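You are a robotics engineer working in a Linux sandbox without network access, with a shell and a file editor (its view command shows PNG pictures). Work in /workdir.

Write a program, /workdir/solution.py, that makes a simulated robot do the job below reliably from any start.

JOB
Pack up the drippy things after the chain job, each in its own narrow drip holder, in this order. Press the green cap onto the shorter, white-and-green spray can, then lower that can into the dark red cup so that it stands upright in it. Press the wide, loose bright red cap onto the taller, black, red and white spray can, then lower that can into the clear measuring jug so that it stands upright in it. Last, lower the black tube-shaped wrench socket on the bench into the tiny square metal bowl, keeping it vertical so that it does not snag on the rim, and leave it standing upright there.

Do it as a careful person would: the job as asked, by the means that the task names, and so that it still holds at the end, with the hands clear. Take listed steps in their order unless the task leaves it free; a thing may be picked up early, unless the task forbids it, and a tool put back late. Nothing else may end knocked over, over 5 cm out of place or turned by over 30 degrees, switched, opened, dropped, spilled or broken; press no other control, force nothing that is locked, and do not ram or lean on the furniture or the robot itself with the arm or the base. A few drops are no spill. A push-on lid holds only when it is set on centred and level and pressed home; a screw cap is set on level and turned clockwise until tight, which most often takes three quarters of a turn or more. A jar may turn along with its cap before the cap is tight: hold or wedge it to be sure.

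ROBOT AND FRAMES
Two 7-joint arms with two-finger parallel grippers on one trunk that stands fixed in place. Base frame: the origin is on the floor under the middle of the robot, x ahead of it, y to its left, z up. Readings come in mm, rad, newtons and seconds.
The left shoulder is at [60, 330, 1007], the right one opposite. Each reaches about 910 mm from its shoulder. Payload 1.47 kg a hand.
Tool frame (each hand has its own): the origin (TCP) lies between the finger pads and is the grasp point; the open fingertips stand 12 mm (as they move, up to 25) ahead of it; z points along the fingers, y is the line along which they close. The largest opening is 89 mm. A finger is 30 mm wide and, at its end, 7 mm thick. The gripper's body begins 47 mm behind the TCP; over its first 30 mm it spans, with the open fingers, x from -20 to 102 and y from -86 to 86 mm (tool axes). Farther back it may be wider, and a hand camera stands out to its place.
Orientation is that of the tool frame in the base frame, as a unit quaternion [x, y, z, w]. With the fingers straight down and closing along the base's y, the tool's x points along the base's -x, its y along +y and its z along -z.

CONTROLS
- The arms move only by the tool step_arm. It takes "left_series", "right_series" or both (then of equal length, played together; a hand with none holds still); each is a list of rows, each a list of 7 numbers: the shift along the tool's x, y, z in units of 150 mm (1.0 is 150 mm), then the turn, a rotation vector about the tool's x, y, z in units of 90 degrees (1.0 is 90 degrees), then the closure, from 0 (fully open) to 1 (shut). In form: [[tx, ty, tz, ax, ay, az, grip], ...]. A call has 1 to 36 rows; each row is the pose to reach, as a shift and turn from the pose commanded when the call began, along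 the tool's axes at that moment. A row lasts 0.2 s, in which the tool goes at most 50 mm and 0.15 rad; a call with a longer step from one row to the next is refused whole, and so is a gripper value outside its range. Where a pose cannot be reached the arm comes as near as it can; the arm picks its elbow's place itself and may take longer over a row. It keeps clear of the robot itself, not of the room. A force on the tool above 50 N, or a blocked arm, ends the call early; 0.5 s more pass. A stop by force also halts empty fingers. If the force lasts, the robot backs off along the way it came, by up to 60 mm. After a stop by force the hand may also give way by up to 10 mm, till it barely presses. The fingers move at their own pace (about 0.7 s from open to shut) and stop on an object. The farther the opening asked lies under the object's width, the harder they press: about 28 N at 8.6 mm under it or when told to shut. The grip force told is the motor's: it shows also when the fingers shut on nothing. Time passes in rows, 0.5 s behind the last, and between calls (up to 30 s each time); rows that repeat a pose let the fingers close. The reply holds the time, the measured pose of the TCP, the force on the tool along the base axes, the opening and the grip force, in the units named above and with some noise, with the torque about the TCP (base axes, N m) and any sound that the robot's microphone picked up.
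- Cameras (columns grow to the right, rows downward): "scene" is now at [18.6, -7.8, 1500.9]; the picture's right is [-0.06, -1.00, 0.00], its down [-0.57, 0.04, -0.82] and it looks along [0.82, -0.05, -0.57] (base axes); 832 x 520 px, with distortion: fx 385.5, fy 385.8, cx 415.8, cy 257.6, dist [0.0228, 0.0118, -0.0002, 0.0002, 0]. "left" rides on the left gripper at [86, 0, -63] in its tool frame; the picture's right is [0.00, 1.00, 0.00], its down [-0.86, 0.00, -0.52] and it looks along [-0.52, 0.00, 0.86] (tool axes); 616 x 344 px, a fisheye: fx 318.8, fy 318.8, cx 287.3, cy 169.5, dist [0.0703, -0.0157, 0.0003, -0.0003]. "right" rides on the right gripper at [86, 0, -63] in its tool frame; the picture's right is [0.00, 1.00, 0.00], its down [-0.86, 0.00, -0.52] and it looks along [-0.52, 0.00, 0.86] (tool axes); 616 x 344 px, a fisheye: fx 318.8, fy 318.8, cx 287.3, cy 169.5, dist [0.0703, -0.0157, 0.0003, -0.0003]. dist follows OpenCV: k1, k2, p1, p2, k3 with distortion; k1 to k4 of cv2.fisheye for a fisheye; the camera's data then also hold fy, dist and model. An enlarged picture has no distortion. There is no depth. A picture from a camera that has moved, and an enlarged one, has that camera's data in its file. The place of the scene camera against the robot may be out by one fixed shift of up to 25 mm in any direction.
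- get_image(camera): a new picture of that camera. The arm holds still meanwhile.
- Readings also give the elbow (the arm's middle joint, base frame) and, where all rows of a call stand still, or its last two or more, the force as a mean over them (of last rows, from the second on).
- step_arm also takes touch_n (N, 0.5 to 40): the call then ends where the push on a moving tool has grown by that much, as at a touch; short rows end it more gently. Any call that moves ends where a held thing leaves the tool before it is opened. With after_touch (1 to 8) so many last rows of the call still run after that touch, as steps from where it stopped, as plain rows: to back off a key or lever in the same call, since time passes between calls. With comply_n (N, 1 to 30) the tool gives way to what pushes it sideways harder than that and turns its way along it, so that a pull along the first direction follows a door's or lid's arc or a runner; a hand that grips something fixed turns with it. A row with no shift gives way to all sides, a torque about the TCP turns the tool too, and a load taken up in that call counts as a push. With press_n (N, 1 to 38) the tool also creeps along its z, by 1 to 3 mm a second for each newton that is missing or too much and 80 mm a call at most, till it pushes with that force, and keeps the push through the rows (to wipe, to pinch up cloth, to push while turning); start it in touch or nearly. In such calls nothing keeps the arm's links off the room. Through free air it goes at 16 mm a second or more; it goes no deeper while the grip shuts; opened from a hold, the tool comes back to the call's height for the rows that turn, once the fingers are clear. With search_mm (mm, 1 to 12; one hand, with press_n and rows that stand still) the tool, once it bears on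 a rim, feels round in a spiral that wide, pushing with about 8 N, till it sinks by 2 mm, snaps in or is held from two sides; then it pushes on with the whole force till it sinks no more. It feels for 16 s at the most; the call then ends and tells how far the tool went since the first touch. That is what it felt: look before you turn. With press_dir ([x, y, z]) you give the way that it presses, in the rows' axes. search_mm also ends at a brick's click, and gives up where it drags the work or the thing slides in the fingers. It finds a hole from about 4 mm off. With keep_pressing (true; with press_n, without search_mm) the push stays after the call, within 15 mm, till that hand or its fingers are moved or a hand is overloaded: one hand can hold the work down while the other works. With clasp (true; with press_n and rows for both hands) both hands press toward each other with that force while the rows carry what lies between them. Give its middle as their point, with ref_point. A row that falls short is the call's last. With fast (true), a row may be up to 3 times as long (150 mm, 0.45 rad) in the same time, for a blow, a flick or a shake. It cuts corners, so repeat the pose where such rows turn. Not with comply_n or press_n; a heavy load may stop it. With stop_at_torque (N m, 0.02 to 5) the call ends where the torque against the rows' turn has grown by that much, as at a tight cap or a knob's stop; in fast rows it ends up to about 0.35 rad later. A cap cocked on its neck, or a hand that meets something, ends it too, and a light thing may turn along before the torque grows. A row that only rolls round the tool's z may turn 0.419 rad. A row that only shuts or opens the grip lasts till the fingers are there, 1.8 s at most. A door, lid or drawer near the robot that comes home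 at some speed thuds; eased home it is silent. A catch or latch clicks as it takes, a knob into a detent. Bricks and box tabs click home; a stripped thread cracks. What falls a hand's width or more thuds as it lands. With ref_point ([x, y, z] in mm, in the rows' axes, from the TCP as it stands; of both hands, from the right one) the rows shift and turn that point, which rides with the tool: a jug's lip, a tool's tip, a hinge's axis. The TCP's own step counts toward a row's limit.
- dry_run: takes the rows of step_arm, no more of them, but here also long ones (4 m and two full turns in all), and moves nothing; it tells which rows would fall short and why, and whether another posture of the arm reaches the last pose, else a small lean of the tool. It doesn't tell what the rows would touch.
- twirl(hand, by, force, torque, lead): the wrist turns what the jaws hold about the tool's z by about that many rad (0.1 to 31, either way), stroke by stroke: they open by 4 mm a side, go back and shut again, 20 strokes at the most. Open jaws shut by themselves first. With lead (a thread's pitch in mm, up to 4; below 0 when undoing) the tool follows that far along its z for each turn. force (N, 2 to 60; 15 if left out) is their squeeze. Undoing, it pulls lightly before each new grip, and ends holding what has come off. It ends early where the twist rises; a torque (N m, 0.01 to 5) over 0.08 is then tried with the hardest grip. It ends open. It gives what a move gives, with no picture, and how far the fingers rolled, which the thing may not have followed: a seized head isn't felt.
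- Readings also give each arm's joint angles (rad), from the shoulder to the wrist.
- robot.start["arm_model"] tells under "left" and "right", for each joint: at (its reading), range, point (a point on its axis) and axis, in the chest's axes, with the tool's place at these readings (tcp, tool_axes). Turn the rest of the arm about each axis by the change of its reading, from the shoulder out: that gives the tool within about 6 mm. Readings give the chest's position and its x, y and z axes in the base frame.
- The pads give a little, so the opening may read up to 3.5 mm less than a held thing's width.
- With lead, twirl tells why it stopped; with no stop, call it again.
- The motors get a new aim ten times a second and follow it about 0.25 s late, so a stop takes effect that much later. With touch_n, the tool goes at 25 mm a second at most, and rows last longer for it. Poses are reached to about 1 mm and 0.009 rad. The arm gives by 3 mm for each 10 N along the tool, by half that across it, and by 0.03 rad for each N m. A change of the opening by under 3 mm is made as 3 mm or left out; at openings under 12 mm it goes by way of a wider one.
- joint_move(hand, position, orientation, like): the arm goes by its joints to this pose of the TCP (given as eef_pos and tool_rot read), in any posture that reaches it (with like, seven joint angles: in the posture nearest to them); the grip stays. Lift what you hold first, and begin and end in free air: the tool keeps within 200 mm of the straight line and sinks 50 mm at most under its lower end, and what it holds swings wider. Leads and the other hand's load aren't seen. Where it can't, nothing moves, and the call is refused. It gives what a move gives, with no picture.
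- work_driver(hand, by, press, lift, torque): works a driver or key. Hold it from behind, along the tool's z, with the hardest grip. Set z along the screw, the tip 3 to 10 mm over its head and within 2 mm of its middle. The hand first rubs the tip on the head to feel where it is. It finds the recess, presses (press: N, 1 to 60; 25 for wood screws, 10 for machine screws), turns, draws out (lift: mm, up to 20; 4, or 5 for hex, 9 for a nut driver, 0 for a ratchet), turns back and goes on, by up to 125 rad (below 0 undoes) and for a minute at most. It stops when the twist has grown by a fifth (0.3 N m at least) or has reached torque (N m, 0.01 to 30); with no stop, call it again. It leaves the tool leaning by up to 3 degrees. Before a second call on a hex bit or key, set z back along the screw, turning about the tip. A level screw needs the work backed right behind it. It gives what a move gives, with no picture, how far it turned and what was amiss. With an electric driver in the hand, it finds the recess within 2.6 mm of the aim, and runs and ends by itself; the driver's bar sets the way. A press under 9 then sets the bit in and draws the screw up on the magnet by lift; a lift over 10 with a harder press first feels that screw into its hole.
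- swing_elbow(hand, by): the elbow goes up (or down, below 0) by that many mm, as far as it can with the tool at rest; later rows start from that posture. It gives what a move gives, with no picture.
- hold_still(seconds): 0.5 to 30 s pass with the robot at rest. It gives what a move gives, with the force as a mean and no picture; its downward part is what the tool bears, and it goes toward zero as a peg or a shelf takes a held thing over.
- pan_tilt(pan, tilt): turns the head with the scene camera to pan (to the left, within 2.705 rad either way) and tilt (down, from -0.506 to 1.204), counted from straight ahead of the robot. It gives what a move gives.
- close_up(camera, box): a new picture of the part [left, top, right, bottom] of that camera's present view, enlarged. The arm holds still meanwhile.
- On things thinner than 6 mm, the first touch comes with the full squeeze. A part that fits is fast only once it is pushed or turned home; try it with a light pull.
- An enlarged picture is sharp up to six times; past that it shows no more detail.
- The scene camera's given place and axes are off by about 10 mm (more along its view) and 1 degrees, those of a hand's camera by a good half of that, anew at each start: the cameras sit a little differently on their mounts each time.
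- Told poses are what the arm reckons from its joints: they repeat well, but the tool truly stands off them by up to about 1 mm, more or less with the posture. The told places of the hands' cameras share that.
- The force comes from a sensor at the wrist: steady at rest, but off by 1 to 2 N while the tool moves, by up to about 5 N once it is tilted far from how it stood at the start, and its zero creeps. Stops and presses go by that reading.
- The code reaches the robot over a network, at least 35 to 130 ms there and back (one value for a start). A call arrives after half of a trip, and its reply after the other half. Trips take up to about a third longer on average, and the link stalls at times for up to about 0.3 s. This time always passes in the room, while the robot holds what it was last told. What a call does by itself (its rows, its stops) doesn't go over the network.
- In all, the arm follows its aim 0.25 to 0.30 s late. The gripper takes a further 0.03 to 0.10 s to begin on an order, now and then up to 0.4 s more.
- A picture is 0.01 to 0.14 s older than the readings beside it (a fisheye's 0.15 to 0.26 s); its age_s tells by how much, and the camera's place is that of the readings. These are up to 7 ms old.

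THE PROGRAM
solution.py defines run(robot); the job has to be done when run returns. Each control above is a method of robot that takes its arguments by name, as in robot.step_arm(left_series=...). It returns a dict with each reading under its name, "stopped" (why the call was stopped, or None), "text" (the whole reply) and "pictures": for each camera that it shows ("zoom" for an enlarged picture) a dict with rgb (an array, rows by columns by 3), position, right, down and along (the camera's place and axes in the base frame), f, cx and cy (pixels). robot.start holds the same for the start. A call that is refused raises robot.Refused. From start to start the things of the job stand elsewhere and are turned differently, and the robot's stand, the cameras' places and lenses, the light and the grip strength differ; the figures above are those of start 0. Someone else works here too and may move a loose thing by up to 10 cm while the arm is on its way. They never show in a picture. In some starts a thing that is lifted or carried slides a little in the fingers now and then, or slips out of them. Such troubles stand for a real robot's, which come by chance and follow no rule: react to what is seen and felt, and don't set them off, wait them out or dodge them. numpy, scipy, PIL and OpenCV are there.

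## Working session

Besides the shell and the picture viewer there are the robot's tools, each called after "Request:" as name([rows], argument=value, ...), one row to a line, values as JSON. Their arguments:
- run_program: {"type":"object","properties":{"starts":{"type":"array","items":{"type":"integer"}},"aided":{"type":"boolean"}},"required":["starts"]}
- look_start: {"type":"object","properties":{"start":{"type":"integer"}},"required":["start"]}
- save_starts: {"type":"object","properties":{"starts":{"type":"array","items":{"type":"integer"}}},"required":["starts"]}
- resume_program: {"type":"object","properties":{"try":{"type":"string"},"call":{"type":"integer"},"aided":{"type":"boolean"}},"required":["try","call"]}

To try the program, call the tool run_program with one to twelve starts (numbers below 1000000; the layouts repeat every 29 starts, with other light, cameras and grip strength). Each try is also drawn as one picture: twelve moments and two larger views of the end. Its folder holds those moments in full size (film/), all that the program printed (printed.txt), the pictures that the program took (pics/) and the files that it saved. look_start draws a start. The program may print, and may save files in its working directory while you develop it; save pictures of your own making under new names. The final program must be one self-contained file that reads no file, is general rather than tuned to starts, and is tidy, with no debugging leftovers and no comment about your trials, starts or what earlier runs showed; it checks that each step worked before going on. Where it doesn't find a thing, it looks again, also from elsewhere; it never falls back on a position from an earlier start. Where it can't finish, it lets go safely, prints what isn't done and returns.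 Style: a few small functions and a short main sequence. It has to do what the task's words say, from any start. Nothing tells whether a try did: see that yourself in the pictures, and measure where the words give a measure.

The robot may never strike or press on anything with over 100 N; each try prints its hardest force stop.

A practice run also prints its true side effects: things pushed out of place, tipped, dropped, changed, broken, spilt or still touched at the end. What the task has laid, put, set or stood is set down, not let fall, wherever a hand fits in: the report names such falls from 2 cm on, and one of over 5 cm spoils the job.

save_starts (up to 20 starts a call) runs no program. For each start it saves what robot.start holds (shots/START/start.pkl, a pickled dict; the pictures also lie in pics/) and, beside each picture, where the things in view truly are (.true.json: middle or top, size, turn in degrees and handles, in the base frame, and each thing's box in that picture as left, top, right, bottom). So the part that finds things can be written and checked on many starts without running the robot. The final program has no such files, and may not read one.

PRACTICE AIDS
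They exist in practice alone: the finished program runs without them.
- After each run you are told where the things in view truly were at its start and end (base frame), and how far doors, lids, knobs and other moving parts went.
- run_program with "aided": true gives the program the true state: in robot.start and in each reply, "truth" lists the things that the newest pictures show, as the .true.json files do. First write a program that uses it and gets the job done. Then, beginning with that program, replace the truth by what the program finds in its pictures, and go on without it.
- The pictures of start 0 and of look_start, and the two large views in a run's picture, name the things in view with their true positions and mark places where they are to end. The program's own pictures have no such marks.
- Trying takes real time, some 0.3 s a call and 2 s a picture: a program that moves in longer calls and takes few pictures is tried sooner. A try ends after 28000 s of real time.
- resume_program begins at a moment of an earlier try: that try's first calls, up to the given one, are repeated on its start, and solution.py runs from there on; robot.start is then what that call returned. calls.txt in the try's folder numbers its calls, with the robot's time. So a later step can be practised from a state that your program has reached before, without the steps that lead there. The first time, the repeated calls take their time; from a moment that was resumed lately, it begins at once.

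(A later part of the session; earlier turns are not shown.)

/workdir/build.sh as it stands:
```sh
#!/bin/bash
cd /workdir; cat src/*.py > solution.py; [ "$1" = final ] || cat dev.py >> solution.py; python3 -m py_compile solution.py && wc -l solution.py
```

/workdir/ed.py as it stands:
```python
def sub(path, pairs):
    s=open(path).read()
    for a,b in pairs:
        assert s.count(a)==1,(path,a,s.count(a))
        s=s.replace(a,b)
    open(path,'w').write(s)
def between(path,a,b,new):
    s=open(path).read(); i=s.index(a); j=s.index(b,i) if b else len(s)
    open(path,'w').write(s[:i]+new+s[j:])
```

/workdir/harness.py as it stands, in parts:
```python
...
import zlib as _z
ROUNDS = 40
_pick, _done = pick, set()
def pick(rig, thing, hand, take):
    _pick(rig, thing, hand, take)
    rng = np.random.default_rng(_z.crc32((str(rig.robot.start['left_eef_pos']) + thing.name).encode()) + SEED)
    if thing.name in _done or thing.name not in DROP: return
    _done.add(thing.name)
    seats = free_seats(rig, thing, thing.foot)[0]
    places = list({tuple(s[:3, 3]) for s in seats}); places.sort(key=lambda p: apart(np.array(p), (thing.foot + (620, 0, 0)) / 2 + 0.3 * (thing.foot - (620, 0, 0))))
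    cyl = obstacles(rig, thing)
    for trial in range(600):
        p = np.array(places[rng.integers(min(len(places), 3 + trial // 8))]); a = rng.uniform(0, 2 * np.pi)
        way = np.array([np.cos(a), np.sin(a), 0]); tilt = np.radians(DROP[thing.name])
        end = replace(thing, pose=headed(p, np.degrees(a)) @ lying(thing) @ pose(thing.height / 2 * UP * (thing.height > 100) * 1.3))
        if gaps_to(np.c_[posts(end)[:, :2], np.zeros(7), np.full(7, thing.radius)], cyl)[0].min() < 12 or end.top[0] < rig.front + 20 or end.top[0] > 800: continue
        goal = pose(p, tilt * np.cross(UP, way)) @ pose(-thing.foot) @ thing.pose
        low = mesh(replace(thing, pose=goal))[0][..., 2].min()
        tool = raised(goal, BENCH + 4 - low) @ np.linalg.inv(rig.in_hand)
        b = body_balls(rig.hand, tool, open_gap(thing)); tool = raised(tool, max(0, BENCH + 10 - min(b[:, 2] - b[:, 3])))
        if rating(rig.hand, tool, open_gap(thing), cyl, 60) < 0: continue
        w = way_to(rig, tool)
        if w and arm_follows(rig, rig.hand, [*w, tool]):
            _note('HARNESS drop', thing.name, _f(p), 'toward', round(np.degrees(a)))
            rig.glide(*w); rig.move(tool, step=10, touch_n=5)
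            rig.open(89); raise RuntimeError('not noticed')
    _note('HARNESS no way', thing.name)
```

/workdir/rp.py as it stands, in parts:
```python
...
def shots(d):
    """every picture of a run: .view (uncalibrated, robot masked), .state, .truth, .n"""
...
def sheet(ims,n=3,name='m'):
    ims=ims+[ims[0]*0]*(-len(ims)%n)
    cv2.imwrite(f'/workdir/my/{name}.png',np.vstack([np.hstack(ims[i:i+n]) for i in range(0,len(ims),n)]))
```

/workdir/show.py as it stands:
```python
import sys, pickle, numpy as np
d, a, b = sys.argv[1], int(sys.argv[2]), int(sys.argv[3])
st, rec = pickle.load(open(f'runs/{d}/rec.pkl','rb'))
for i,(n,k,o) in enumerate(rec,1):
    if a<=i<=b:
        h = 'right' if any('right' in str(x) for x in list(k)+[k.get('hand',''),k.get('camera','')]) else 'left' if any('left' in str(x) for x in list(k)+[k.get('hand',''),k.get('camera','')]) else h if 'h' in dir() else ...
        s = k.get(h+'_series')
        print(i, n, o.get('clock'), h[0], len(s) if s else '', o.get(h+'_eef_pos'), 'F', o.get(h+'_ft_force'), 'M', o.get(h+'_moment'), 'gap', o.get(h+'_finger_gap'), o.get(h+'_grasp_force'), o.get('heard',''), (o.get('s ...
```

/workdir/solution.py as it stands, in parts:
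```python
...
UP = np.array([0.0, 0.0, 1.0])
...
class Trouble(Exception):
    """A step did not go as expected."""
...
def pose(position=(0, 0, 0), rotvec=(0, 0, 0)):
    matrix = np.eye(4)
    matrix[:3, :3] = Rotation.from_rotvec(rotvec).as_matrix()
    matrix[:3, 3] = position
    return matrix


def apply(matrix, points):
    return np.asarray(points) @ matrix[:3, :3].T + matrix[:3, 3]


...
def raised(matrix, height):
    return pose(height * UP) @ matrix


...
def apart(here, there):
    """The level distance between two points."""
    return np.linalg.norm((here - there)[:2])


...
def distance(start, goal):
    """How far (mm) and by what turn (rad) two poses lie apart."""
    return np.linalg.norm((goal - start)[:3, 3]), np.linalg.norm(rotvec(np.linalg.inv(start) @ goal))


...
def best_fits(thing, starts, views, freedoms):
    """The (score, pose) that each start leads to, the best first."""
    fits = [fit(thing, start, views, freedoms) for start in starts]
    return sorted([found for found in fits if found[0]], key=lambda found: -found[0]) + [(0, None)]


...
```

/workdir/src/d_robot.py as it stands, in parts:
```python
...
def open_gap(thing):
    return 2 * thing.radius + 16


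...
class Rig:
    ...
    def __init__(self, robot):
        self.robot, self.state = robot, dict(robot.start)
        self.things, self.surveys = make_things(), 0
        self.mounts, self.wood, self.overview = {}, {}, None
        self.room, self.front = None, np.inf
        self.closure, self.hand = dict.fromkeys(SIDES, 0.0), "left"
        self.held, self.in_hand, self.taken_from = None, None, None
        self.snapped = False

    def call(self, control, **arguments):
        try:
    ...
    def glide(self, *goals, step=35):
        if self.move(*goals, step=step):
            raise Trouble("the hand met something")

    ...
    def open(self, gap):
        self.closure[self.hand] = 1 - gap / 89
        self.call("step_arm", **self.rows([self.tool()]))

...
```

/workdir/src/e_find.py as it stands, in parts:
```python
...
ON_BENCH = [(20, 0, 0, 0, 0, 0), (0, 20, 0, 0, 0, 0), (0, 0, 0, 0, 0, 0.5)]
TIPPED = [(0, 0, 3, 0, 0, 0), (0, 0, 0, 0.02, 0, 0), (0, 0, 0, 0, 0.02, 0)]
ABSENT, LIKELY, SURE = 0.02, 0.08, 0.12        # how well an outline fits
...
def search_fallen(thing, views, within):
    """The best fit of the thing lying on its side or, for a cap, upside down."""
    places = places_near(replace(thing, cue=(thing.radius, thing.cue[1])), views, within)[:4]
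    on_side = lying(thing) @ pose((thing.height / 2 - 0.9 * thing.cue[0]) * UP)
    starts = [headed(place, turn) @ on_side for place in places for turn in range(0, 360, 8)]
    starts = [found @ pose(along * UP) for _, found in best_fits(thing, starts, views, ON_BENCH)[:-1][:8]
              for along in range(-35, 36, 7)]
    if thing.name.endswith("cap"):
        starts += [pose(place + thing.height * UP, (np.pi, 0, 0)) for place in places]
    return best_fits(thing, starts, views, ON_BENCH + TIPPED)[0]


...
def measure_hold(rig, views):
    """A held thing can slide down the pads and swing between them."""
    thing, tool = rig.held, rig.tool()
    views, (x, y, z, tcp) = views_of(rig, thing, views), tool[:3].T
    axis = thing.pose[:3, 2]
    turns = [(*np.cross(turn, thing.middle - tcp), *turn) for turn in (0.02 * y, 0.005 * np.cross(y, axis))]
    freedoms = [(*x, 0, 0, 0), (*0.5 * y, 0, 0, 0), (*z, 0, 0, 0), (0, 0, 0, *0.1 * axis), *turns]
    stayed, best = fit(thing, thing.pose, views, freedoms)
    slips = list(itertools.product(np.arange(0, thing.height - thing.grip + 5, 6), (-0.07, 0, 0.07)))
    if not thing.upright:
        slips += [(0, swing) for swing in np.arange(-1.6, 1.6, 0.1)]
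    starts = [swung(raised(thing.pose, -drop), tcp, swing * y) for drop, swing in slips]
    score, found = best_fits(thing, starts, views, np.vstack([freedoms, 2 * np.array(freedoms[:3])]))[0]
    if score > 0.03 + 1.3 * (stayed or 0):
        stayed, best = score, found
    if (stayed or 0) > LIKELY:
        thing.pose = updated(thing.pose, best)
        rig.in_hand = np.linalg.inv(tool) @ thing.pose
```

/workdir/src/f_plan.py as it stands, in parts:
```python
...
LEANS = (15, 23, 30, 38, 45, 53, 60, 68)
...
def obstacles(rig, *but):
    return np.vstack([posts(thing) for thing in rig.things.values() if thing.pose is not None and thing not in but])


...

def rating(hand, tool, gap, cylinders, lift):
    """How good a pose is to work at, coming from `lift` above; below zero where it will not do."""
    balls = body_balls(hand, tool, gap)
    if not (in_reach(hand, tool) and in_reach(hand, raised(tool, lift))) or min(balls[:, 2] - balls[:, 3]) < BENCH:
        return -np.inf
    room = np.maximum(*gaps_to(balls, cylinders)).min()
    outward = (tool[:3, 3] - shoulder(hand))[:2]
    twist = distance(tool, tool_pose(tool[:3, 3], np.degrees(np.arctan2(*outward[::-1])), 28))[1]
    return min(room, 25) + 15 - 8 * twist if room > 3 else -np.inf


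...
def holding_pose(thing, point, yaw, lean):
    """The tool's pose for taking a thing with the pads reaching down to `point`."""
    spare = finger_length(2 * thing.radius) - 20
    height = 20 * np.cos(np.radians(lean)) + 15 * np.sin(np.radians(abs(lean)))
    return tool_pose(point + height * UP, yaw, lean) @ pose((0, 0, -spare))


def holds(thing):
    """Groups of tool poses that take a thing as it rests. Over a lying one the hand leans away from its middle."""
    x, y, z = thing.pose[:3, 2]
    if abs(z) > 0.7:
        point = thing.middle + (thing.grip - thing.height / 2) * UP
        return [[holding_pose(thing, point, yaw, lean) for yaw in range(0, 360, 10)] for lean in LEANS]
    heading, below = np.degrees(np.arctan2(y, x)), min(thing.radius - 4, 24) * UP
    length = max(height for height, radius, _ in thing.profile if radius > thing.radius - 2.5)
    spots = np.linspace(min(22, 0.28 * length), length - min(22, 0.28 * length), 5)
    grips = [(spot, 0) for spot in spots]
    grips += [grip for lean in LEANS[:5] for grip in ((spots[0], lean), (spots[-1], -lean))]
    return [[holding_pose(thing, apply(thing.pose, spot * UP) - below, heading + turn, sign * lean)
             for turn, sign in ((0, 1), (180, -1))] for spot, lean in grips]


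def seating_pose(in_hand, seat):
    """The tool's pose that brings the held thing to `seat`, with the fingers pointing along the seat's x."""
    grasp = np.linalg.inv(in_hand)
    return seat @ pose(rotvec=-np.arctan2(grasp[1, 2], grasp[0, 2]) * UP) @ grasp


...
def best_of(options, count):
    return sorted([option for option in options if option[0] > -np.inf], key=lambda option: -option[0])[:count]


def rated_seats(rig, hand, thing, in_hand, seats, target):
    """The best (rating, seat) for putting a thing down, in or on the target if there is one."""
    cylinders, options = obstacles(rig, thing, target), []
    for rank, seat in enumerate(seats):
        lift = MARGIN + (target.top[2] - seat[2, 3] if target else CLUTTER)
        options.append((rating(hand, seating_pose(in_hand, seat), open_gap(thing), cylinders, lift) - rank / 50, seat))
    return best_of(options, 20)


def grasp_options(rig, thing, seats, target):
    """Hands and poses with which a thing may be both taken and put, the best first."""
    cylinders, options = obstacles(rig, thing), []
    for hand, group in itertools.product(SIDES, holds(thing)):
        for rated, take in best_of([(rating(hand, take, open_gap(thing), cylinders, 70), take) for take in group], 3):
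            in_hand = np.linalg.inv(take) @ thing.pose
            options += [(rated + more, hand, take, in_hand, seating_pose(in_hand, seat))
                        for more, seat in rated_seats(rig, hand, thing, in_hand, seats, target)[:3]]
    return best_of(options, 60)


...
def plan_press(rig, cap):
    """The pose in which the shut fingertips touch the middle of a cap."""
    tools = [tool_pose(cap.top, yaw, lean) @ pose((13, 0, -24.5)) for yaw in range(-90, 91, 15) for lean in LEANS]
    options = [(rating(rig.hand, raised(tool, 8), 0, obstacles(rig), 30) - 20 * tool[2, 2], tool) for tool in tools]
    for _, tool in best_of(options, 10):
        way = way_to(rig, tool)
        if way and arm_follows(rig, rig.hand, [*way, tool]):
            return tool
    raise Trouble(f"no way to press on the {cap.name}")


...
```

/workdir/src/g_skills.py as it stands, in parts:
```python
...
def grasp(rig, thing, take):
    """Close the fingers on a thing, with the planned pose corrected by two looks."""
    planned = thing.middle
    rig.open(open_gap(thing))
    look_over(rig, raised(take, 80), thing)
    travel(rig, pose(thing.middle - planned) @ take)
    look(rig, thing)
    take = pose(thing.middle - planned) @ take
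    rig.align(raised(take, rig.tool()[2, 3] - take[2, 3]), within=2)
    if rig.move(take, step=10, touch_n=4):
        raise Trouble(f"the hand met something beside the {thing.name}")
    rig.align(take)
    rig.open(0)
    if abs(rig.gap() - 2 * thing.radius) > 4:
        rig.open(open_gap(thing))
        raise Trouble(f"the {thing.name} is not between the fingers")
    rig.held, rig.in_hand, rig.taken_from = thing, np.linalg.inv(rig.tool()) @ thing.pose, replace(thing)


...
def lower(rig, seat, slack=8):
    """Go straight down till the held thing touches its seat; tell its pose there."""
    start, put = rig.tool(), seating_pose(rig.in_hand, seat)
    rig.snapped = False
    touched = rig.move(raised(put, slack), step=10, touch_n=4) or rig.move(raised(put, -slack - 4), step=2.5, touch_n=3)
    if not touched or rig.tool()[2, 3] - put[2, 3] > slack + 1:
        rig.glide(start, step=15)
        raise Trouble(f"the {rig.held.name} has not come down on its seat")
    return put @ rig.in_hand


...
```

```bash
cd /workdir && sed -n '/\[329\] plan/,/\[359\]/p;/\[392\] plan/,/\[437\] plan/p' runs/020_start1/log.txt | grep -E "tall can|step_arm" | cut -c1-200; python3 show.py 020_start1 348 356 | cut -c1-150; python3 show.py 020_start5 326 329 | cut -c1-150;  python3 show.py 020_start22 308 308; ls runs/020_start22/pics | awk -F_ '$1>=440 && $1<=460' | grep png | tr '\n' ' '
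```

```text
[329] plan tall can [536.4, -543.0, 854.3] right lean -45.0 yaw -58.5
[334] find tall can  ([444.4, -393.4, 852.8], 89.9) [0.14] err [0.1, 1.2, -0.1] truetilt 90 axis [0.5, -0.9, 0.0]
[338] find tall can  ([443.7, -393.1, 853.5], 89.9) [0.16] err [-0.5, 1.6, 0.6] truetilt 90 axis [0.5, -0.9, 0.0]
[344] hold tall can [-0.05, 0.2, 0.17, 0.12] grip [0.5, -0.5, 174.0] tilt 71.7 err [1.4, -0.1, -0.6] truetilt 72 axis [0.5, -0.8, 0.3]
[345] seat tall can [550.0, 0.0, 820.0] up 1.0 lean 27.1 yaw 40.8
[349] hold tall can [-0.01, -0.01, -0.01, -0.02] grip [0.5, -0.5, 174.0] tilt 0.4 err [-24.2, -17.9, -5.5] truetilt 27
[352] step_arm t 500.7 right [550.5, 0.1, 993.6] F [-0.3, -0.8, -2.3] gap 64.8   the force on the tool changed by as much as was asked; the   []
[353] step_arm t 501.7 right [550.6, 0.2, 993.8] F [0.0, -0.7, 0.2] gap 82.0   thud []
[358] find tall can MISSING ([550.1, -0.3, 820.0], 0.0) [-0.03] err [24.1, 21.7, 56.5] truetilt 90 axis [0.0, -0.0, 1.0]
[390] find tall can  ([594.7, 36.5, 853.2], 90.2) [-0.02, 0.22, 0.22, 0.22] err [0.1, 1.0, -0.2] truetilt 90 axis [-0.8, -0.6, -0.0]
[392] plan tall can [460.5, -76.0, 854.3] right lean 38.0 yaw 40.0
[392] plan tall can [460.5, -76.0, 854.3] right lean 38.0 yaw 40.0
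[397] find tall can  ([594.8, 36.6, 853.0], 90.2) [0.3] err [0.2, 1.0, -0.3] truetilt 90 axis [-0.8, -0.6, -0.0]
[397] find tall can  ([594.8, 36.6, 853.0], 90.2) [0.3] err [0.2, 1.0, -0.3] truetilt 90 axis [-0.8, -0.6, -0.0]
[401] find tall can  ([594.8, 36.5, 853.0], 90.2) [0.28] err [0.3, 1.0, -0.3] truetilt 90 axis [-0.8, -0.6, -0.0]
[401] find tall can  ([594.8, 36.5, 853.0], 90.2) [0.28] err [0.3, 1.0, -0.3] truetilt 90 axis [-0.8, -0.6, -0.0]
[407] hold tall can [-0.06, 0.22, 0.16, 0.04] grip [2.4, -1.3, 177.6] tilt 73.7 err [1.2, 1.1, -0.6] truetilt 73 axis [-0.7, -0.6, 0.3]
[407] hold tall can [-0.06, 0.22, 0.16, 0.04] grip [2.4, -1.3, 177.6] tilt 73.7 err [1.2, 1.1, -0.6] truetilt 73 axis [-0.7, -0.6, 0.3]
[408] seat tall can [600.0, -250.0, 820.0] up 1.0 lean -35.7 yaw -60.5
[408] seat tall can [600.0, -250.0, 820.0] up 1.0 lean -35.7 yaw -60.5
[412] hold tall can [-0.05, -0.01, -0.01, -0.02] grip [2.4, -1.3, 177.6] tilt 0.2 err [5.7, -11.8, 1.7] truetilt 13
[412] hold tall can [-0.05, -0.01, -0.01, -0.02] grip [2.4, -1.3, 177.6] tilt 0.2 err [5.7, -11.8, 1.7] truetilt 13
[415] step_arm t 605.1 right [600.3, -246.7, 1004.4] F [-0.7, -0.2, -2.4] gap 64.8   the force on the tool changed by as much as was asked; the   []
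[415] step_arm t 605.1 right [600.3, -246.7, 1004.4] F [-0.7, -0.2, -2.4] gap 64.8   the force on the tool changed by as much as was asked; the   []
[421] find tall can  ([599.1, -224.3, 820.0], 0.0) [-0.03, 0.19, 0.01] err [15.1, -4.3, 0.5] truetilt 0
[421] find tall can  ([599.1, -224.3, 820.0], 0.0) [-0.03, 0.19, 0.01] err [15.1, -4.3, 0.5] truetilt 0
[422] plan tall can [598.9, -224.7, 993.7] right lean 30.0 yaw 70.0
[422] plan tall can [598.9, -224.7, 993.7] right lean 30.0 yaw 70.0
[427] find tall can  ([599.0, -224.2, 820.0], 0.0) [0.09, 0.09, -0.02, -0.03] err [15.0, -4.2, 0.5] truetilt 0
[427] find tall can  ([599.0, -224.2, 820.0], 0.0) [0.09, 0.09, -0.02, -0.03] err [15.0, -4.2, 0.5] truetilt 0
[431] find tall can  ([584.0, -218.8, 820.0], 0.0) [0.09, 0.21, -0.03] err [-0.0, 1.2, 0.5] truetilt 0
[431] find tall can  ([584.0, -218.8, 820.0], 0.0) [0.09, 0.21, -0.03] err [-0.0, 1.2, 0.5] truetilt 0
[431] TROUBLE the tall can is not where it was
[431] TROUBLE the tall can is not where it was
[436] find tall can  ([583.9, -219.0, 820.0], 0.0) [0.28] err [-0.1, 1.0, 0.5] truetilt 0
[436] find tall can  ([583.9, -219.0, 820.0], 0.0) [0.28] err [-0.1, 1.0, 0.5] truetilt 0
[437] plan tall can [583.7, -219.5, 993.7] right lean 30.0 yaw 60.0
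[437] plan tall can [583.7, -219.5, 993.7] right lean 30.0 yaw 60.0
[442] find tall can  ([584.0, -219.1, 820.0], 0.0) [0.23] err [-0.0, 0.9, 0.5] truetilt 0
[446] find tall can  ([584.0, -219.1, 820.0], 0.0) [0.21] err [0.0, 0.9, 0.5] truetilt 0
[452] hold tall can [0.17, 0.17, 0.16, 0.13] grip [-0.2, -0.5, 173.5] tilt 0.2 err [0.3, 0.8, 0.2] truetilt 0
[453] seat tall can [621.7, -122.6, 823.0] up 1.0 lean 30.3 yaw 20.3
[457] hold tall can [0.17, 0.19, 0.19, 0.19] grip [-0.4, -0.8, 173.4] tilt 0.1 err [0.2, 1.3, -0.2] truetilt 0
[461] hold tall can [0.17, 0.18, 0.18, 0.17] grip [-0.6, -1.0, 173.4] tilt 0.1 err [0.7, 0.7, -0.3] truetilt 0
[464] step_arm t 663.7 right [620.0, -123.7, 997.3] F [-0.2, -0.3, -2.2] gap 65.9   the force on the tool changed by as much as was asked; the   []
[469] find tall can  ([621.3, -123.6, 823.0], 0.0) [0.21] err [0.3, 0.4, -0.5] truetilt 0
[474] find tall can  ([621.8, -123.6, 823.0], 0.0) [0.24] err [0.8, 0.4, -0.5] truetilt 0
[502] step_arm t 702.6 left [678.1, 27.1, 876.3] F [0.4, 0.1, 0.0] gap 27.2   the force on the tool changed by as much as was asked; the   []
[512] find tall can  ([622.0, -123.6, 823.0], 0.0) [0.22] err [1.0, 0.4, -0.5] truetilt 0
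348 get_image None r  None F None M None gap None None  
349 close_up None r  None F None M None gap None None  
350 step_arm 496.4 r 2 [550.9, -0.5, 1024.2] F [-0.7, -0.5, -3.9] M [-0.01, 0.02, 0.02] gap 64.8 24.7  
351 step_arm 497.2 r 1 [550.8, -0.6, 1023.5] F [-0.8, -0.5, -4.2] M [0.01, -0.02, 0.01] gap 64.8 25.8  
352 step_arm 500.7 r 26 [550.5, 0.1, 993.6] F [-0.3, -0.8, -2.3] M [0.08, -0.03, 0.04] gap 64.8 25.3  row's line, as far along as the tool got
353 step_arm 501.7 r 1 [550.6, 0.2, 993.8] F [0.0, -0.7, 0.2] M [0.11, -0.01, 0.05] gap 82.0 0.0 thud 
354 step_arm 507.9 r 28 [400.8, -561.7, 1197.9] F [0.1, -0.7, 0.0] M [0.1, -0.01, 0.06] gap 82.0 0.1  
355 joint_move 508.9 r  [400.1, -559.8, 1200.0] F [-0.3, -0.6, 0.1] M [0.1, -0.05, 0.06] gap 82.0 0.0  
356 close_up None r  None F None M None gap None None  
326 step_arm 477.4 r 7 [663.9, -292.3, 848.8] F [-0.2, -0.1, 0.9] M [0.02, 0.0, -0.01] gap 80.9 0.0  
327 step_arm 478.9 r 1 [664.0, -292.1, 849.0] F [-0.1, 0.2, 0.9] M [-0.09, -0.03, -0.02] gap 64.7 26.8  
328 step_arm 480.7 r 3 [668.7, -291.1, 910.1] F [-1.3, 0.2, 17.2] M [0.16, -0.04, -0.04] gap 0.0 20.9  e commanded pose is now the measured one
329 step_arm 482.5 r 1 [668.8, -291.0, 909.6] F [-0.6, -0.2, 0.9] M [0.04, -0.05, -0.01] gap 81.5 0.0  
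308 step_arm 444.9 r 7 [686.1, -364.3, 888.4] F [-1.1, -0.8, 0.8] M [0.02, -0.07, -0.04] gap 80.6 0.1  row's line, as far along as the tool got
440_zoom.png 447_right.png 448_zoom.png 451_right.png 452_zoom.png 456_zoom.png 457_zoom.png 458_zoom.png 
```

```bash
cd /workdir && cat > pc.py <<'EOF'
# montage of the pictures taken at these calls: pc.py RUN n n n
from rp import *
S=shots(sys.argv[1]); ims=[]
for n in map(int,sys.argv[2:]):
    s=min(S,key=lambda s:abs(s.n-n)); im=cv2.imread(s.file); k=min(616/im.shape[1],400/im.shape[0]); im=cv2.resize(im,None,fx=k,fy=k)
    c=np.zeros((400,616,3),np.uint8); c[:im.shape[0],:im.shape[1]]=im; cv2.putText(c,str(s.n),(5,20),0,.7,(0,255,255),2); ims.append(c)
sheet(ims,2)
EOF
python3 pc.py 020_start22 302 303 306 307
```

```text
(no output)
```

View /workdir/my/m.png

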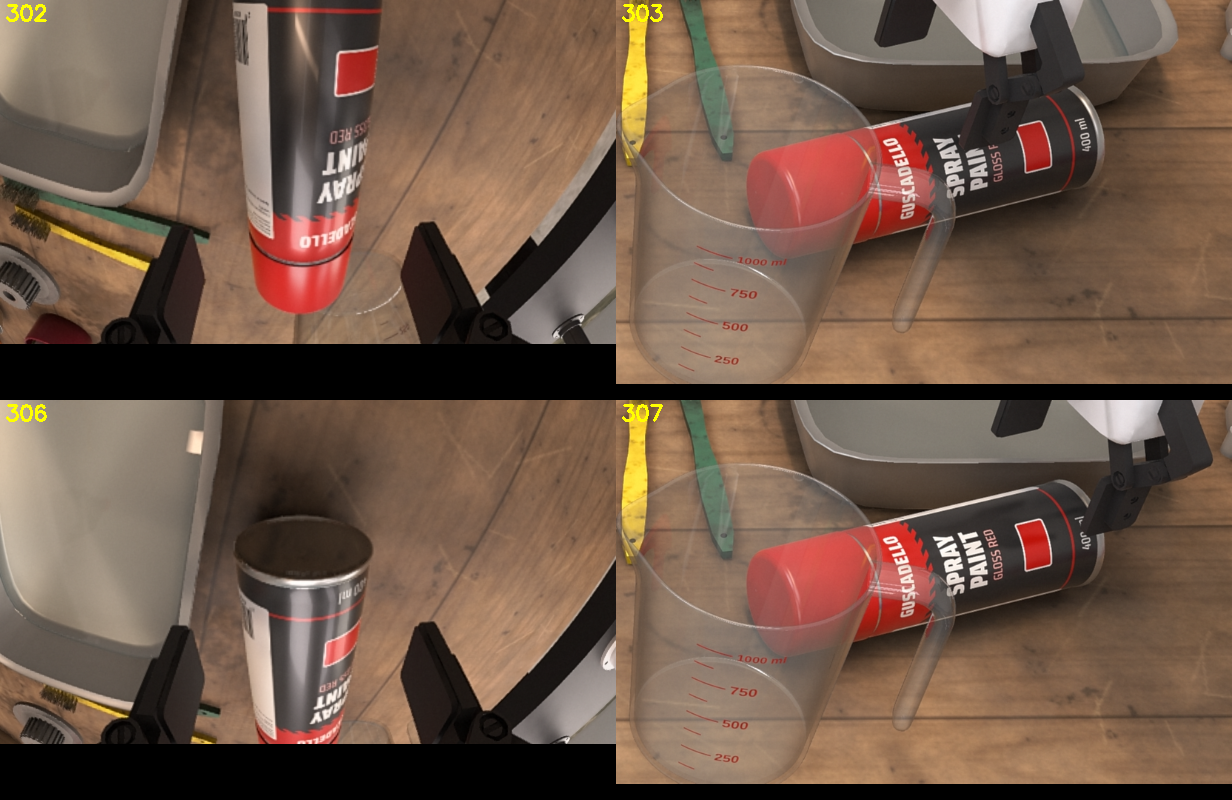

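```bash
cd /workdir && python3 - <<'EOF'
from ed import *
between('src/f_plan.py','def holds(thing):','def seating_pose','''def holds(thing):
    """Groups of tool poses that take a thing as it rests; a lying can near its middle, or it would swing."""
    x, y, z = thing.pose[:3, 2]
    if abs(z) > 0.7:
        point = thing.middle + (thing.grip - thing.height / 2) * UP
        return [[holding_pose(thing, point, yaw, lean) for yaw in range(0, 360, 10)] for lean in LEANS]
    heading, below = np.degrees(np.arctan2(y, x)), min(thing.radius - 4, 24) * UP
    spots = apply(thing.pose, np.outer(thing.height * np.linspace(0.29, 0.65, 5), UP))
    leans = (0, 15, 23) if thing.height > 100 else range(-45, 46, 15)
    return [[holding_pose(thing, spot - below, heading + turn, lean) for spot in spots]
            for turn in (0, 180) for lean in leans]


''')
sub('src/f_plan.py',[
('''def rating(hand, tool, gap, cylinders, lift):''','''def rating(rig, hand, tool, gap, cylinders, lift):'''),
('''    return min(room, 25) + 15 - 8 * twist if room > 3 else -np.inf
''','''    doubt = sum(np.exp(-np.dot(distance(failed, tool), (1 / 40, 1))) for failed in rig.failed)
    return min(room, 25) - 8 * twist - 20 * doubt if room > 3 else -np.inf
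'''),
('''        options.append((rating(hand, seating_pose(in_hand, seat), open_gap(thing), cylinders, lift) - rank / 50, seat))
''','''        put = seating_pose(in_hand, seat)
        options.append((rating(rig, hand, put, open_gap(thing), cylinders, lift) - rank / 50, seat))
'''),
('''        for rated, take in best_of([(rating(hand, take, open_gap(thing), cylinders, 70), take) for take in group], 3):
''','''        takes = [(rating(rig, hand, take, open_gap(thing), cylinders, 70) - apart(take[:3, 3], thing.middle) / 6, take)
                 for take in group]
        for rated, take in best_of(takes, 3):
'''),
('''(rating(rig.hand, raised(tool, 8), 0, obstacles(rig), 30) - 20 * tool[2, 2], tool) for tool in tools]''',
 '''(rating(rig, rig.hand, raised(tool, 8), 0, obstacles(rig), 30) - 20 * tool[2, 2], tool)
               for tool in tools]'''),
])
sub('src/d_robot.py',[("        self.snapped = False\n\n","        self.snapped, self.failed = False, []\n\n")])
sub('src/g_skills.py',[
('''        raise Trouble(f"the hand met something beside the {thing.name}")''','''        rig.failed.append(take)
        raise Trouble(f"the hand met something beside the {thing.name}")'''),
('''        rig.open(open_gap(thing))
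        raise Trouble(f"the {thing.name} is not between''','''        rig.failed.append(take)
        rig.open(open_gap(thing))
        raise Trouble(f"the {thing.name} is not between'''),
('''        rig.glide(start, step=15)
''','''        rig.failed.append(put)
        rig.glide(start, step=15)
'''),
])
sub('src/e_find.py',[
("    if not thing.upright:\n        slips +=","    if not rig.taken_from.upright:\n        slips +="),
("    return best_fits(thing, starts, views, ON_BENCH + TIPPED)[0]\n","    score, found = best_fits(thing, starts, views, ON_BENCH + TIPPED)[0]\n    return score * (score > SURE), found\n"),
])
sub('harness.py',[("rating(rig.hand, tool, open_gap(thing), cyl, 60) < 0","rating(rig, rig.hand, tool, open_gap(thing), cyl, 60) < -15"),("ROUNDS = 40","ROUNDS = 22")])
EOF
grep -n "rating(" src/*.py; ./build.sh; (echo 'SEED=0; DROP={"short can":22,"tall can":22}'; cat harness.py) >> solution.py; python3 -m py_compile solution.py
```

```text
src/f_plan.py:33:def rating(rig, hand, tool, gap, cylinders, lift):
src/f_plan.py:136:        options.append((rating(rig, hand, put, open_gap(thing), cylinders, lift) - rank / 50, seat))
src/f_plan.py:144:        takes = [(rating(rig, hand, take, open_gap(thing), cylinders, 70) - apart(take[:3, 3], thing.middle) / 6, take)
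src/f_plan.py:176:    options = [(rating(rig, rig.hand, raised(tool, 8), 0, obstacles(rig), 30) - 20 * tool[2, 2], tool)
1223 solution.py
```

Request:
run_program(starts=[1,5,22,8,14,21], aided=true)

```text
start 1: the program ran to its end; ended at 517 s after 372 calls; force stops 0; side effects: none; picture: runs/021_start1/film.png
truly, at the start (base frame, mm): chain lube can middle [528.0, 186.0, 901.0], turned 47.0 degrees; dark red parts cup middle [790.0, 124.0, 843.0], turned 39.0 degrees; spray can middle [601.0, -278.0, 909.0], turned 154.0 degrees; measuring jug middle [634.0, -129.0, 892.0], turned -21.0 degrees; extra-large impact socket middle [632.0, 246.0, 840.0], turned 60.0 degrees; float bowl middle [681.0, 25.0, 832.0], turned -115.0 degrees
truly, at the end (base frame, mm): chain lube can middle [790.0, 124.0, 905.0], turned 59.0 degrees; dark red parts cup middle [790.0, 124.0, 843.0], turned 38.0 degrees; spray can middle [621.0, -124.0, 913.0], turned 145.0 degrees; measuring jug middle [634.0, -129.0, 892.0], turned -21.0 degrees; extra-large impact socket middle [681.0, 25.0, 844.0], turned 43.0 degrees; float bowl middle [681.0, 25.0, 832.0], turned -115.0 degrees
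truly, parts that move: right workbench drawer slides from 0 (shut) to 545 (open) mm: 0 at the start, 0 to 0 on the way, 0 at the end; left workbench drawer slides from 0 (shut) to 545 (open) mm: 0 at the start, 0 to 0 on the way, 0 at the end
the short can has left the fingers
the tall can has left the fingers

start 5: the program ran to its end; ended at 586 s after 408 calls; force stops 0; side effects: none; picture: runs/021_start5/film.png
truly, at the start (base frame, mm): chain lube can middle [649.0, 153.0, 901.0], turned -177.0 degrees; dark red parts cup middle [688.0, 43.0, 843.0], turned 101.0 degrees; spray can middle [643.0, -524.0, 909.0], turned -127.0 degrees; measuring jug middle [574.0, -123.0, 892.0], turned -90.0 degrees; extra-large impact socket middle [574.0, 152.0, 840.0], turned -63.0 degrees; float bowl middle [620.0, 230.0, 832.0], turned 132.0 degrees
truly, at the end (base frame, mm): chain lube can middle [689.0, 42.0, 905.0], turned -150.0 degrees; dark red parts cup middle [688.0, 43.0, 843.0], turned 101.0 degrees; spray can middle [575.0, -107.0, 913.0], turned -99.0 degrees; measuring jug middle [574.0, -123.0, 892.0], turned -90.0 degrees; extra-large impact socket middle [621.0, 230.0, 844.0], turned -54.0 degrees; float bowl middle [620.0, 230.0, 832.0], turned 132.0 degrees
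truly, parts that move: right workbench drawer slides from 0 (shut) to 545 (open) mm: 0 at the start, 0 to 0 on the way, 0 at the end; left workbench drawer slides from 0 (shut) to 545 (open) mm: 0 at the start, 0 to 0 on the way, 0 at the end
the green cap has left the fingers
the short can has left the fingers
the tall can has left the fingers

start 22: the program ran to its end; ended at 509 s after 341 calls; force stops 0; side effects: none; picture: runs/021_start22/film.png
truly, at the start (base frame, mm): chain lube can middle [611.0, 383.0, 901.0], turned 173.0 degrees; dark red parts cup middle [882.0, 85.0, 843.0], turned 177.0 degrees; spray can middle [649.0, -529.0, 909.0], turned -21.0 degrees; measuring jug middle [566.0, -176.0, 892.0], turned -105.0 degrees; extra-large impact socket middle [720.0, -27.0, 840.0], turned 78.0 degrees; float bowl middle [650.0, 81.0, 832.0], turned 87.0 degrees
truly, at the end (base frame, mm): chain lube can middle [884.0, 84.0, 905.0], turned 166.0 degrees; dark red parts cup middle [882.0, 85.0, 843.0], turned 177.0 degrees; spray can middle [572.0, -161.0, 913.0], turned 6.0 degrees; measuring jug middle [566.0, -176.0, 892.0], turned -104.0 degrees; extra-large impact socket middle [650.0, 81.0, 844.0], turned 87.0 degrees; float bowl middle [650.0, 81.0, 832.0], turned 87.0 degrees
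truly, parts that move: left workbench drawer slides from 0 (shut) to 545 (open) mm: 0 at the start, 0 to 0 on the way, 0 at the end; right workbench drawer slides from 0 (shut) to 545 (open) mm: 0 at the start, 0 to 0 on the way, 0 at the end
the short can has left the fingers
the tall can has left the fingers

start 8: the program ran to its end; ended at 617 s after 433 calls; force stops 0; side effects: none; picture: runs/021_start8/film.png
truly, at the start (base frame, mm): chain lube can middle [674.0, 208.0, 901.0], turned -46.0 degrees; dark red parts cup middle [722.0, 41.0, 843.0], turned 109.0 degrees; spray can middle [682.0, -266.0, 909.0], turned 176.0 degrees; measuring jug middle [547.0, -146.0, 892.0], turned 99.0 degrees; extra-large impact socket middle [587.0, 258.0, 840.0], turned 118.0 degrees; float bowl middle [582.0, 66.0, 832.0], turned 126.0 degrees
truly, at the end (base frame, mm): chain lube can middle [723.0, 41.0, 905.0], turned -34.0 degrees; dark red parts cup middle [722.0, 41.0, 843.0], turned 109.0 degrees; spray can middle [549.0, -159.0, 913.0], turned -178.0 degrees; measuring jug middle [547.0, -146.0, 892.0], turned 99.0 degrees; extra-large impact socket middle [582.0, 66.0, 844.0], turned 104.0 degrees; float bowl middle [582.0, 66.0, 832.0], turned 126.0 degrees
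truly, parts that move: right workbench drawer slides from 0 (shut) to 545 (open) mm: 0 at the start, 0 to 0 on the way, 0 at the end; left workbench drawer slides from 0 (shut) to 545 (open) mm: 0 at the start, 0 to 0 on the way, 0 at the end
the short can has not come along
the short can has not come along
the short can has not come along
the short can has left the fingers
the tall can has left the fingers

start 14: the program ran to its end; ended at 525 s after 360 calls; force stops 0; side effects: none; picture: runs/021_start14/film.png
truly, at the start (base frame, mm): chain lube can middle [637.0, 202.0, 901.0], turned -46.0 degrees; dark red parts cup middle [809.0, 11.0, 843.0], turned -7.0 degrees; spray can middle [725.0, -323.0, 909.0], turned -131.0 degrees; measuring jug middle [552.0, -241.0, 892.0], turned 93.0 degrees; extra-large impact socket middle [485.0, 95.0, 840.0], turned 14.0 degrees; float bowl middle [526.0, 32.0, 832.0], turned -44.0 degrees
truly, at the end (base frame, mm): chain lube can middle [809.0, 10.0, 905.0], turned -48.0 degrees; dark red parts cup middle [809.0, 11.0, 843.0], turned -7.0 degrees; spray can middle [554.0, -256.0, 913.0], turned -125.0 degrees; measuring jug middle [552.0, -241.0, 892.0], turned 93.0 degrees; extra-large impact socket middle [527.0, 32.0, 844.0], turned 24.0 degrees; float bowl middle [526.0, 32.0, 832.0], turned -44.0 degrees; lid middle [554.0, -256.0, 997.0], turned -6.0 degrees
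truly, parts that move: left workbench drawer slides from 0 (shut) to 545 (open) mm: 0 at the start, 0 to 0 on the way, 0 at the end; right workbench drawer slides from 0 (shut) to 545 (open) mm: 0 at the start, 0 to 0 on the way, 0 at the end
the short can has left the fingers
the tall can has left the fingers

start 21: the program ran to its end; ended at 541 s after 361 calls; force stops 0; side effects: none; picture: runs/021_start21/film.png
truly, at the start (base frame, mm): chain lube can middle [573.0, 150.0, 901.0], turned 35.0 degrees; dark red parts cup middle [888.0, 76.0, 843.0], turned -167.0 degrees; spray can middle [606.0, -235.0, 909.0], turned 117.0 degrees; measuring jug middle [704.0, -95.0, 892.0], turned 0.0 degrees; extra-large impact socket middle [796.0, 51.0, 840.0], turned 161.0 degrees; float bowl middle [693.0, 256.0, 832.0], turned 82.0 degrees
truly, at the end (base frame, mm): chain lube can middle [889.0, 77.0, 905.0], turned 50.0 degrees; dark red parts cup middle [888.0, 76.0, 843.0], turned -167.0 degrees; spray can middle [690.0, -95.0, 913.0], turned 145.0 degrees; measuring jug middle [704.0, -95.0, 892.0], turned 0.0 degrees; extra-large impact socket middle [693.0, 256.0, 844.0], turned 151.0 degrees; float bowl middle [693.0, 256.0, 832.0], turned 82.0 degrees
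truly, parts that move: left workbench drawer slides from 0 (shut) to 545 (open) mm: 0 at the start, 0 to 0 on the way, 0 at the end; right workbench drawer slides from 0 (shut) to 545 (open) mm: 0 at the start, 0 to 0 on the way, 0 at the end
the short can has left the fingers
the tall can has left the fingers
```

```bash
cd /workdir && for s in 1 5 22 8 14 21; do echo == $s; grep -E "HARNESS|TROUBLE|(plan|seat) (short|tall)|NOPLAN|NOSEAT|MISSING| dry " runs/021_start$s/log.txt | cut -c1-110 | grep -v "lean 30"; done; grep -E "hold short|step_arm" runs/021_start8/log.txt | sed -n 7,22p | cut -c1-190
```

```text
== 1
[109] HARNESS drop short can [550.0, 50.0, 820.0] toward 48
[113] TROUBLE the short can has left the fingers
[256] HARNESS drop tall can [650.0, -250.0, 820.0] toward 300
[260] TROUBLE the tall can has left the fingers
[295] plan tall can [641.4, -247.8, 993.4] left lean 45.0 yaw -40.0
[311] seat tall can [620.8, -123.3, 823.0] up 1.0 lean 45.1 yaw -39.9
== 5
[56] TROUBLE the green cap has left the fingers
[146] HARNESS drop short can [700.0, -100.0, 820.0] toward 255
[150] TROUBLE the short can has left the fingers
[185] plan short can [692.0, -104.7, 970.2] right lean 23.0 yaw 20.0
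[201] seat short can [688.5, 41.8, 824.0] up 1.0 lean 23.1 yaw 30.5
[293] HARNESS drop tall can [700.0, -400.0, 820.0] toward 81
[297] TROUBLE the tall can has left the fingers
== 22
[77] plan short can [607.7, 383.1, 969.6] left lean 53.0 yaw 10.0
[93] HARNESS drop short can [650.0, 300.0, 820.0] toward 76
[97] TROUBLE the short can has left the fingers
[132] plan short can [648.0, 286.9, 969.6] left lean 53.0 yaw -0.0
[148] seat short can [881.8, 85.8, 824.0] up 1.0 lean 53.1 yaw -19.8
[226] HARNESS drop tall can [700.0, -400.0, 820.0] toward 85
[230] TROUBLE the tall can has left the fingers
== 8
[113] TROUBLE the short can has not come along
[137] TROUBLE the short can has not come along
[160] TROUBLE the short can has not come along
[184] HARNESS drop short can [550.0, 150.0, 820.0] toward 34
[188] TROUBLE the short can has left the fingers
[318] HARNESS drop tall can [700.0, -150.0, 820.0] toward 229
[322] TROUBLE the tall can has left the fingers
== 14
[96] plan short can [634.5, 203.1, 970.8] left lean 38.0 yaw -10.0
[112] HARNESS drop short can [700.0, 150.0, 820.0] toward 103
[116] TROUBLE the short can has left the fingers
[151] plan short can [702.1, 146.7, 970.8] left lean 38.0 yaw -20.0
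[167] seat short can [809.3, 11.7, 824.0] up 1.0 lean 38.1 yaw -19.9
[245] HARNESS drop tall can [650.0, -350.0, 820.0] toward 284
[249] TROUBLE the tall can has left the fingers
[300] seat tall can [554.8, -255.7, 823.0] up 1.0 lean 29.7 yaw 10.2
== 21
[77] plan short can [568.8, 150.7, 968.5] left lean 60.0 yaw -20.0
[93] HARNESS drop short can [600.0, 100.0, 820.0] toward 25
[97] TROUBLE the short can has left the fingers
[132] plan short can [605.7, 103.0, 968.5] left lean 60.0 yaw -20.0
[149] seat short can [886.8, 75.6, 824.0] up 1.0 lean 60.0 yaw -20.0
[245] HARNESS drop tall can [700.0, -300.0, 820.0] toward 251
[249] TROUBLE the tall can has left the fingers
[73] step_arm t 118.5 left [670.6, 210.8, 981.7] F [1.4, -0.4, 3.2] gap 65.2 1.5   []
[83] step_arm t 128.9 left [675.1, 210.8, 1024.9] F [-0.7, 0.0, 0.6] gap 0.0   the force on the tool changed by as much as was asked; the   []
[84] step_arm t 130.6 left [675.2, 210.4, 1024.6] F [-2.2, 0.5, 7.3] gap 0.0 8   []
[85] step_arm t 132.2 left [675.3, 210.3, 1024.4] F [-3.5, 1.0, 12.3] gap 0.0 13   []
[86] step_arm t 133.8 left [674.6, 210.6, 1024.4] F [-0.5, -0.3, 18.0] gap 0.0 18   []
[87] step_arm t 135.5 left [674.2, 210.4, 1023.6] F [-4.9, 1.5, 22.7] gap 0.0 23  snap []
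[88] step_arm t 137.1 left [671.1, 211.6, 1024.4] F [0.7, -0.3, 2.9] gap 0.0 1.5   []
[111] hold short can [0.09, 0.2, 0.19, 0.18] grip [-0.5, -0.2, 196.4] tilt 0.1 err [-1.3, 0.5, -0.0] truetilt 0
[112] step_arm t 167.9 left [674.2, 211.0, 1016.3] F [-0.9, 0.0, -1.9] gap 64.8   the force on the tool changed by as much as was asked; the   []
[135] hold short can [-0.0, 0.1, 0.1, 0.1] grip [0.7, -0.2, 195.1] tilt 4.1 err [6.2, 3.4, 0.3] truetilt 3
[136] step_arm t 197.9 left [672.7, 211.9, 1017.0] F [-0.6, -0.3, -0.7] gap 63.2   the force on the tool changed by as much as was asked; the   []
[158] hold short can [0.01, 0.1, 0.08, 0.08] grip [3.0, -0.8, 194.6] tilt 4.4 err [5.5, 3.3, 0.5] truetilt 4
[159] step_arm t 226.2 left [671.7, 202.7, 1017.2] F [-0.4, -0.8, 0.4] gap 63.2   the force on the tool changed by as much as was asked; the   []
[183] hold short can [0.18, 0.18, 0.18, 0.14] grip [-0.6, 0.0, 151.1] tilt 0.0 err [-0.9, -0.1, -0.1] truetilt 0
[238] hold short can [0.17, 0.17, 0.16, 0.16] grip [-0.3, 0.2, 151.1] tilt 0.0 err [-0.9, 0.8, 0.2] truetilt 0
[243] hold short can [0.2, 0.2, 0.19, 0.17] grip [-0.3, 0.2, 151.1] tilt 0.1 err [-1.3, 0.7, 0.5] truetilt 0
```

```bash
cd /workdir && ./build.sh; (echo 'SEED=0; DROP={"short can":40,"tall can":36}'; cat harness.py) >> solution.py; python3 -m py_compile solution.py
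cat > hs.sh <<'EOF'
#!/bin/bash
for d in /workdir/runs/$1*; do echo == $(basename $d); grep -E "HARNESS|TROUBLE|(plan|seat) ($2)|NOPLAN|NOSEAT|MISSING| dry |Error" $d/log.txt | cut -c1-120 | grep -vE "97[0-9]\.[0-9]\] .* lean|993\.[0-9]\] .* lean|82[34].0\] up"; done
EOF
chmod +x hs.sh
```

```text
1223 solution.py
```

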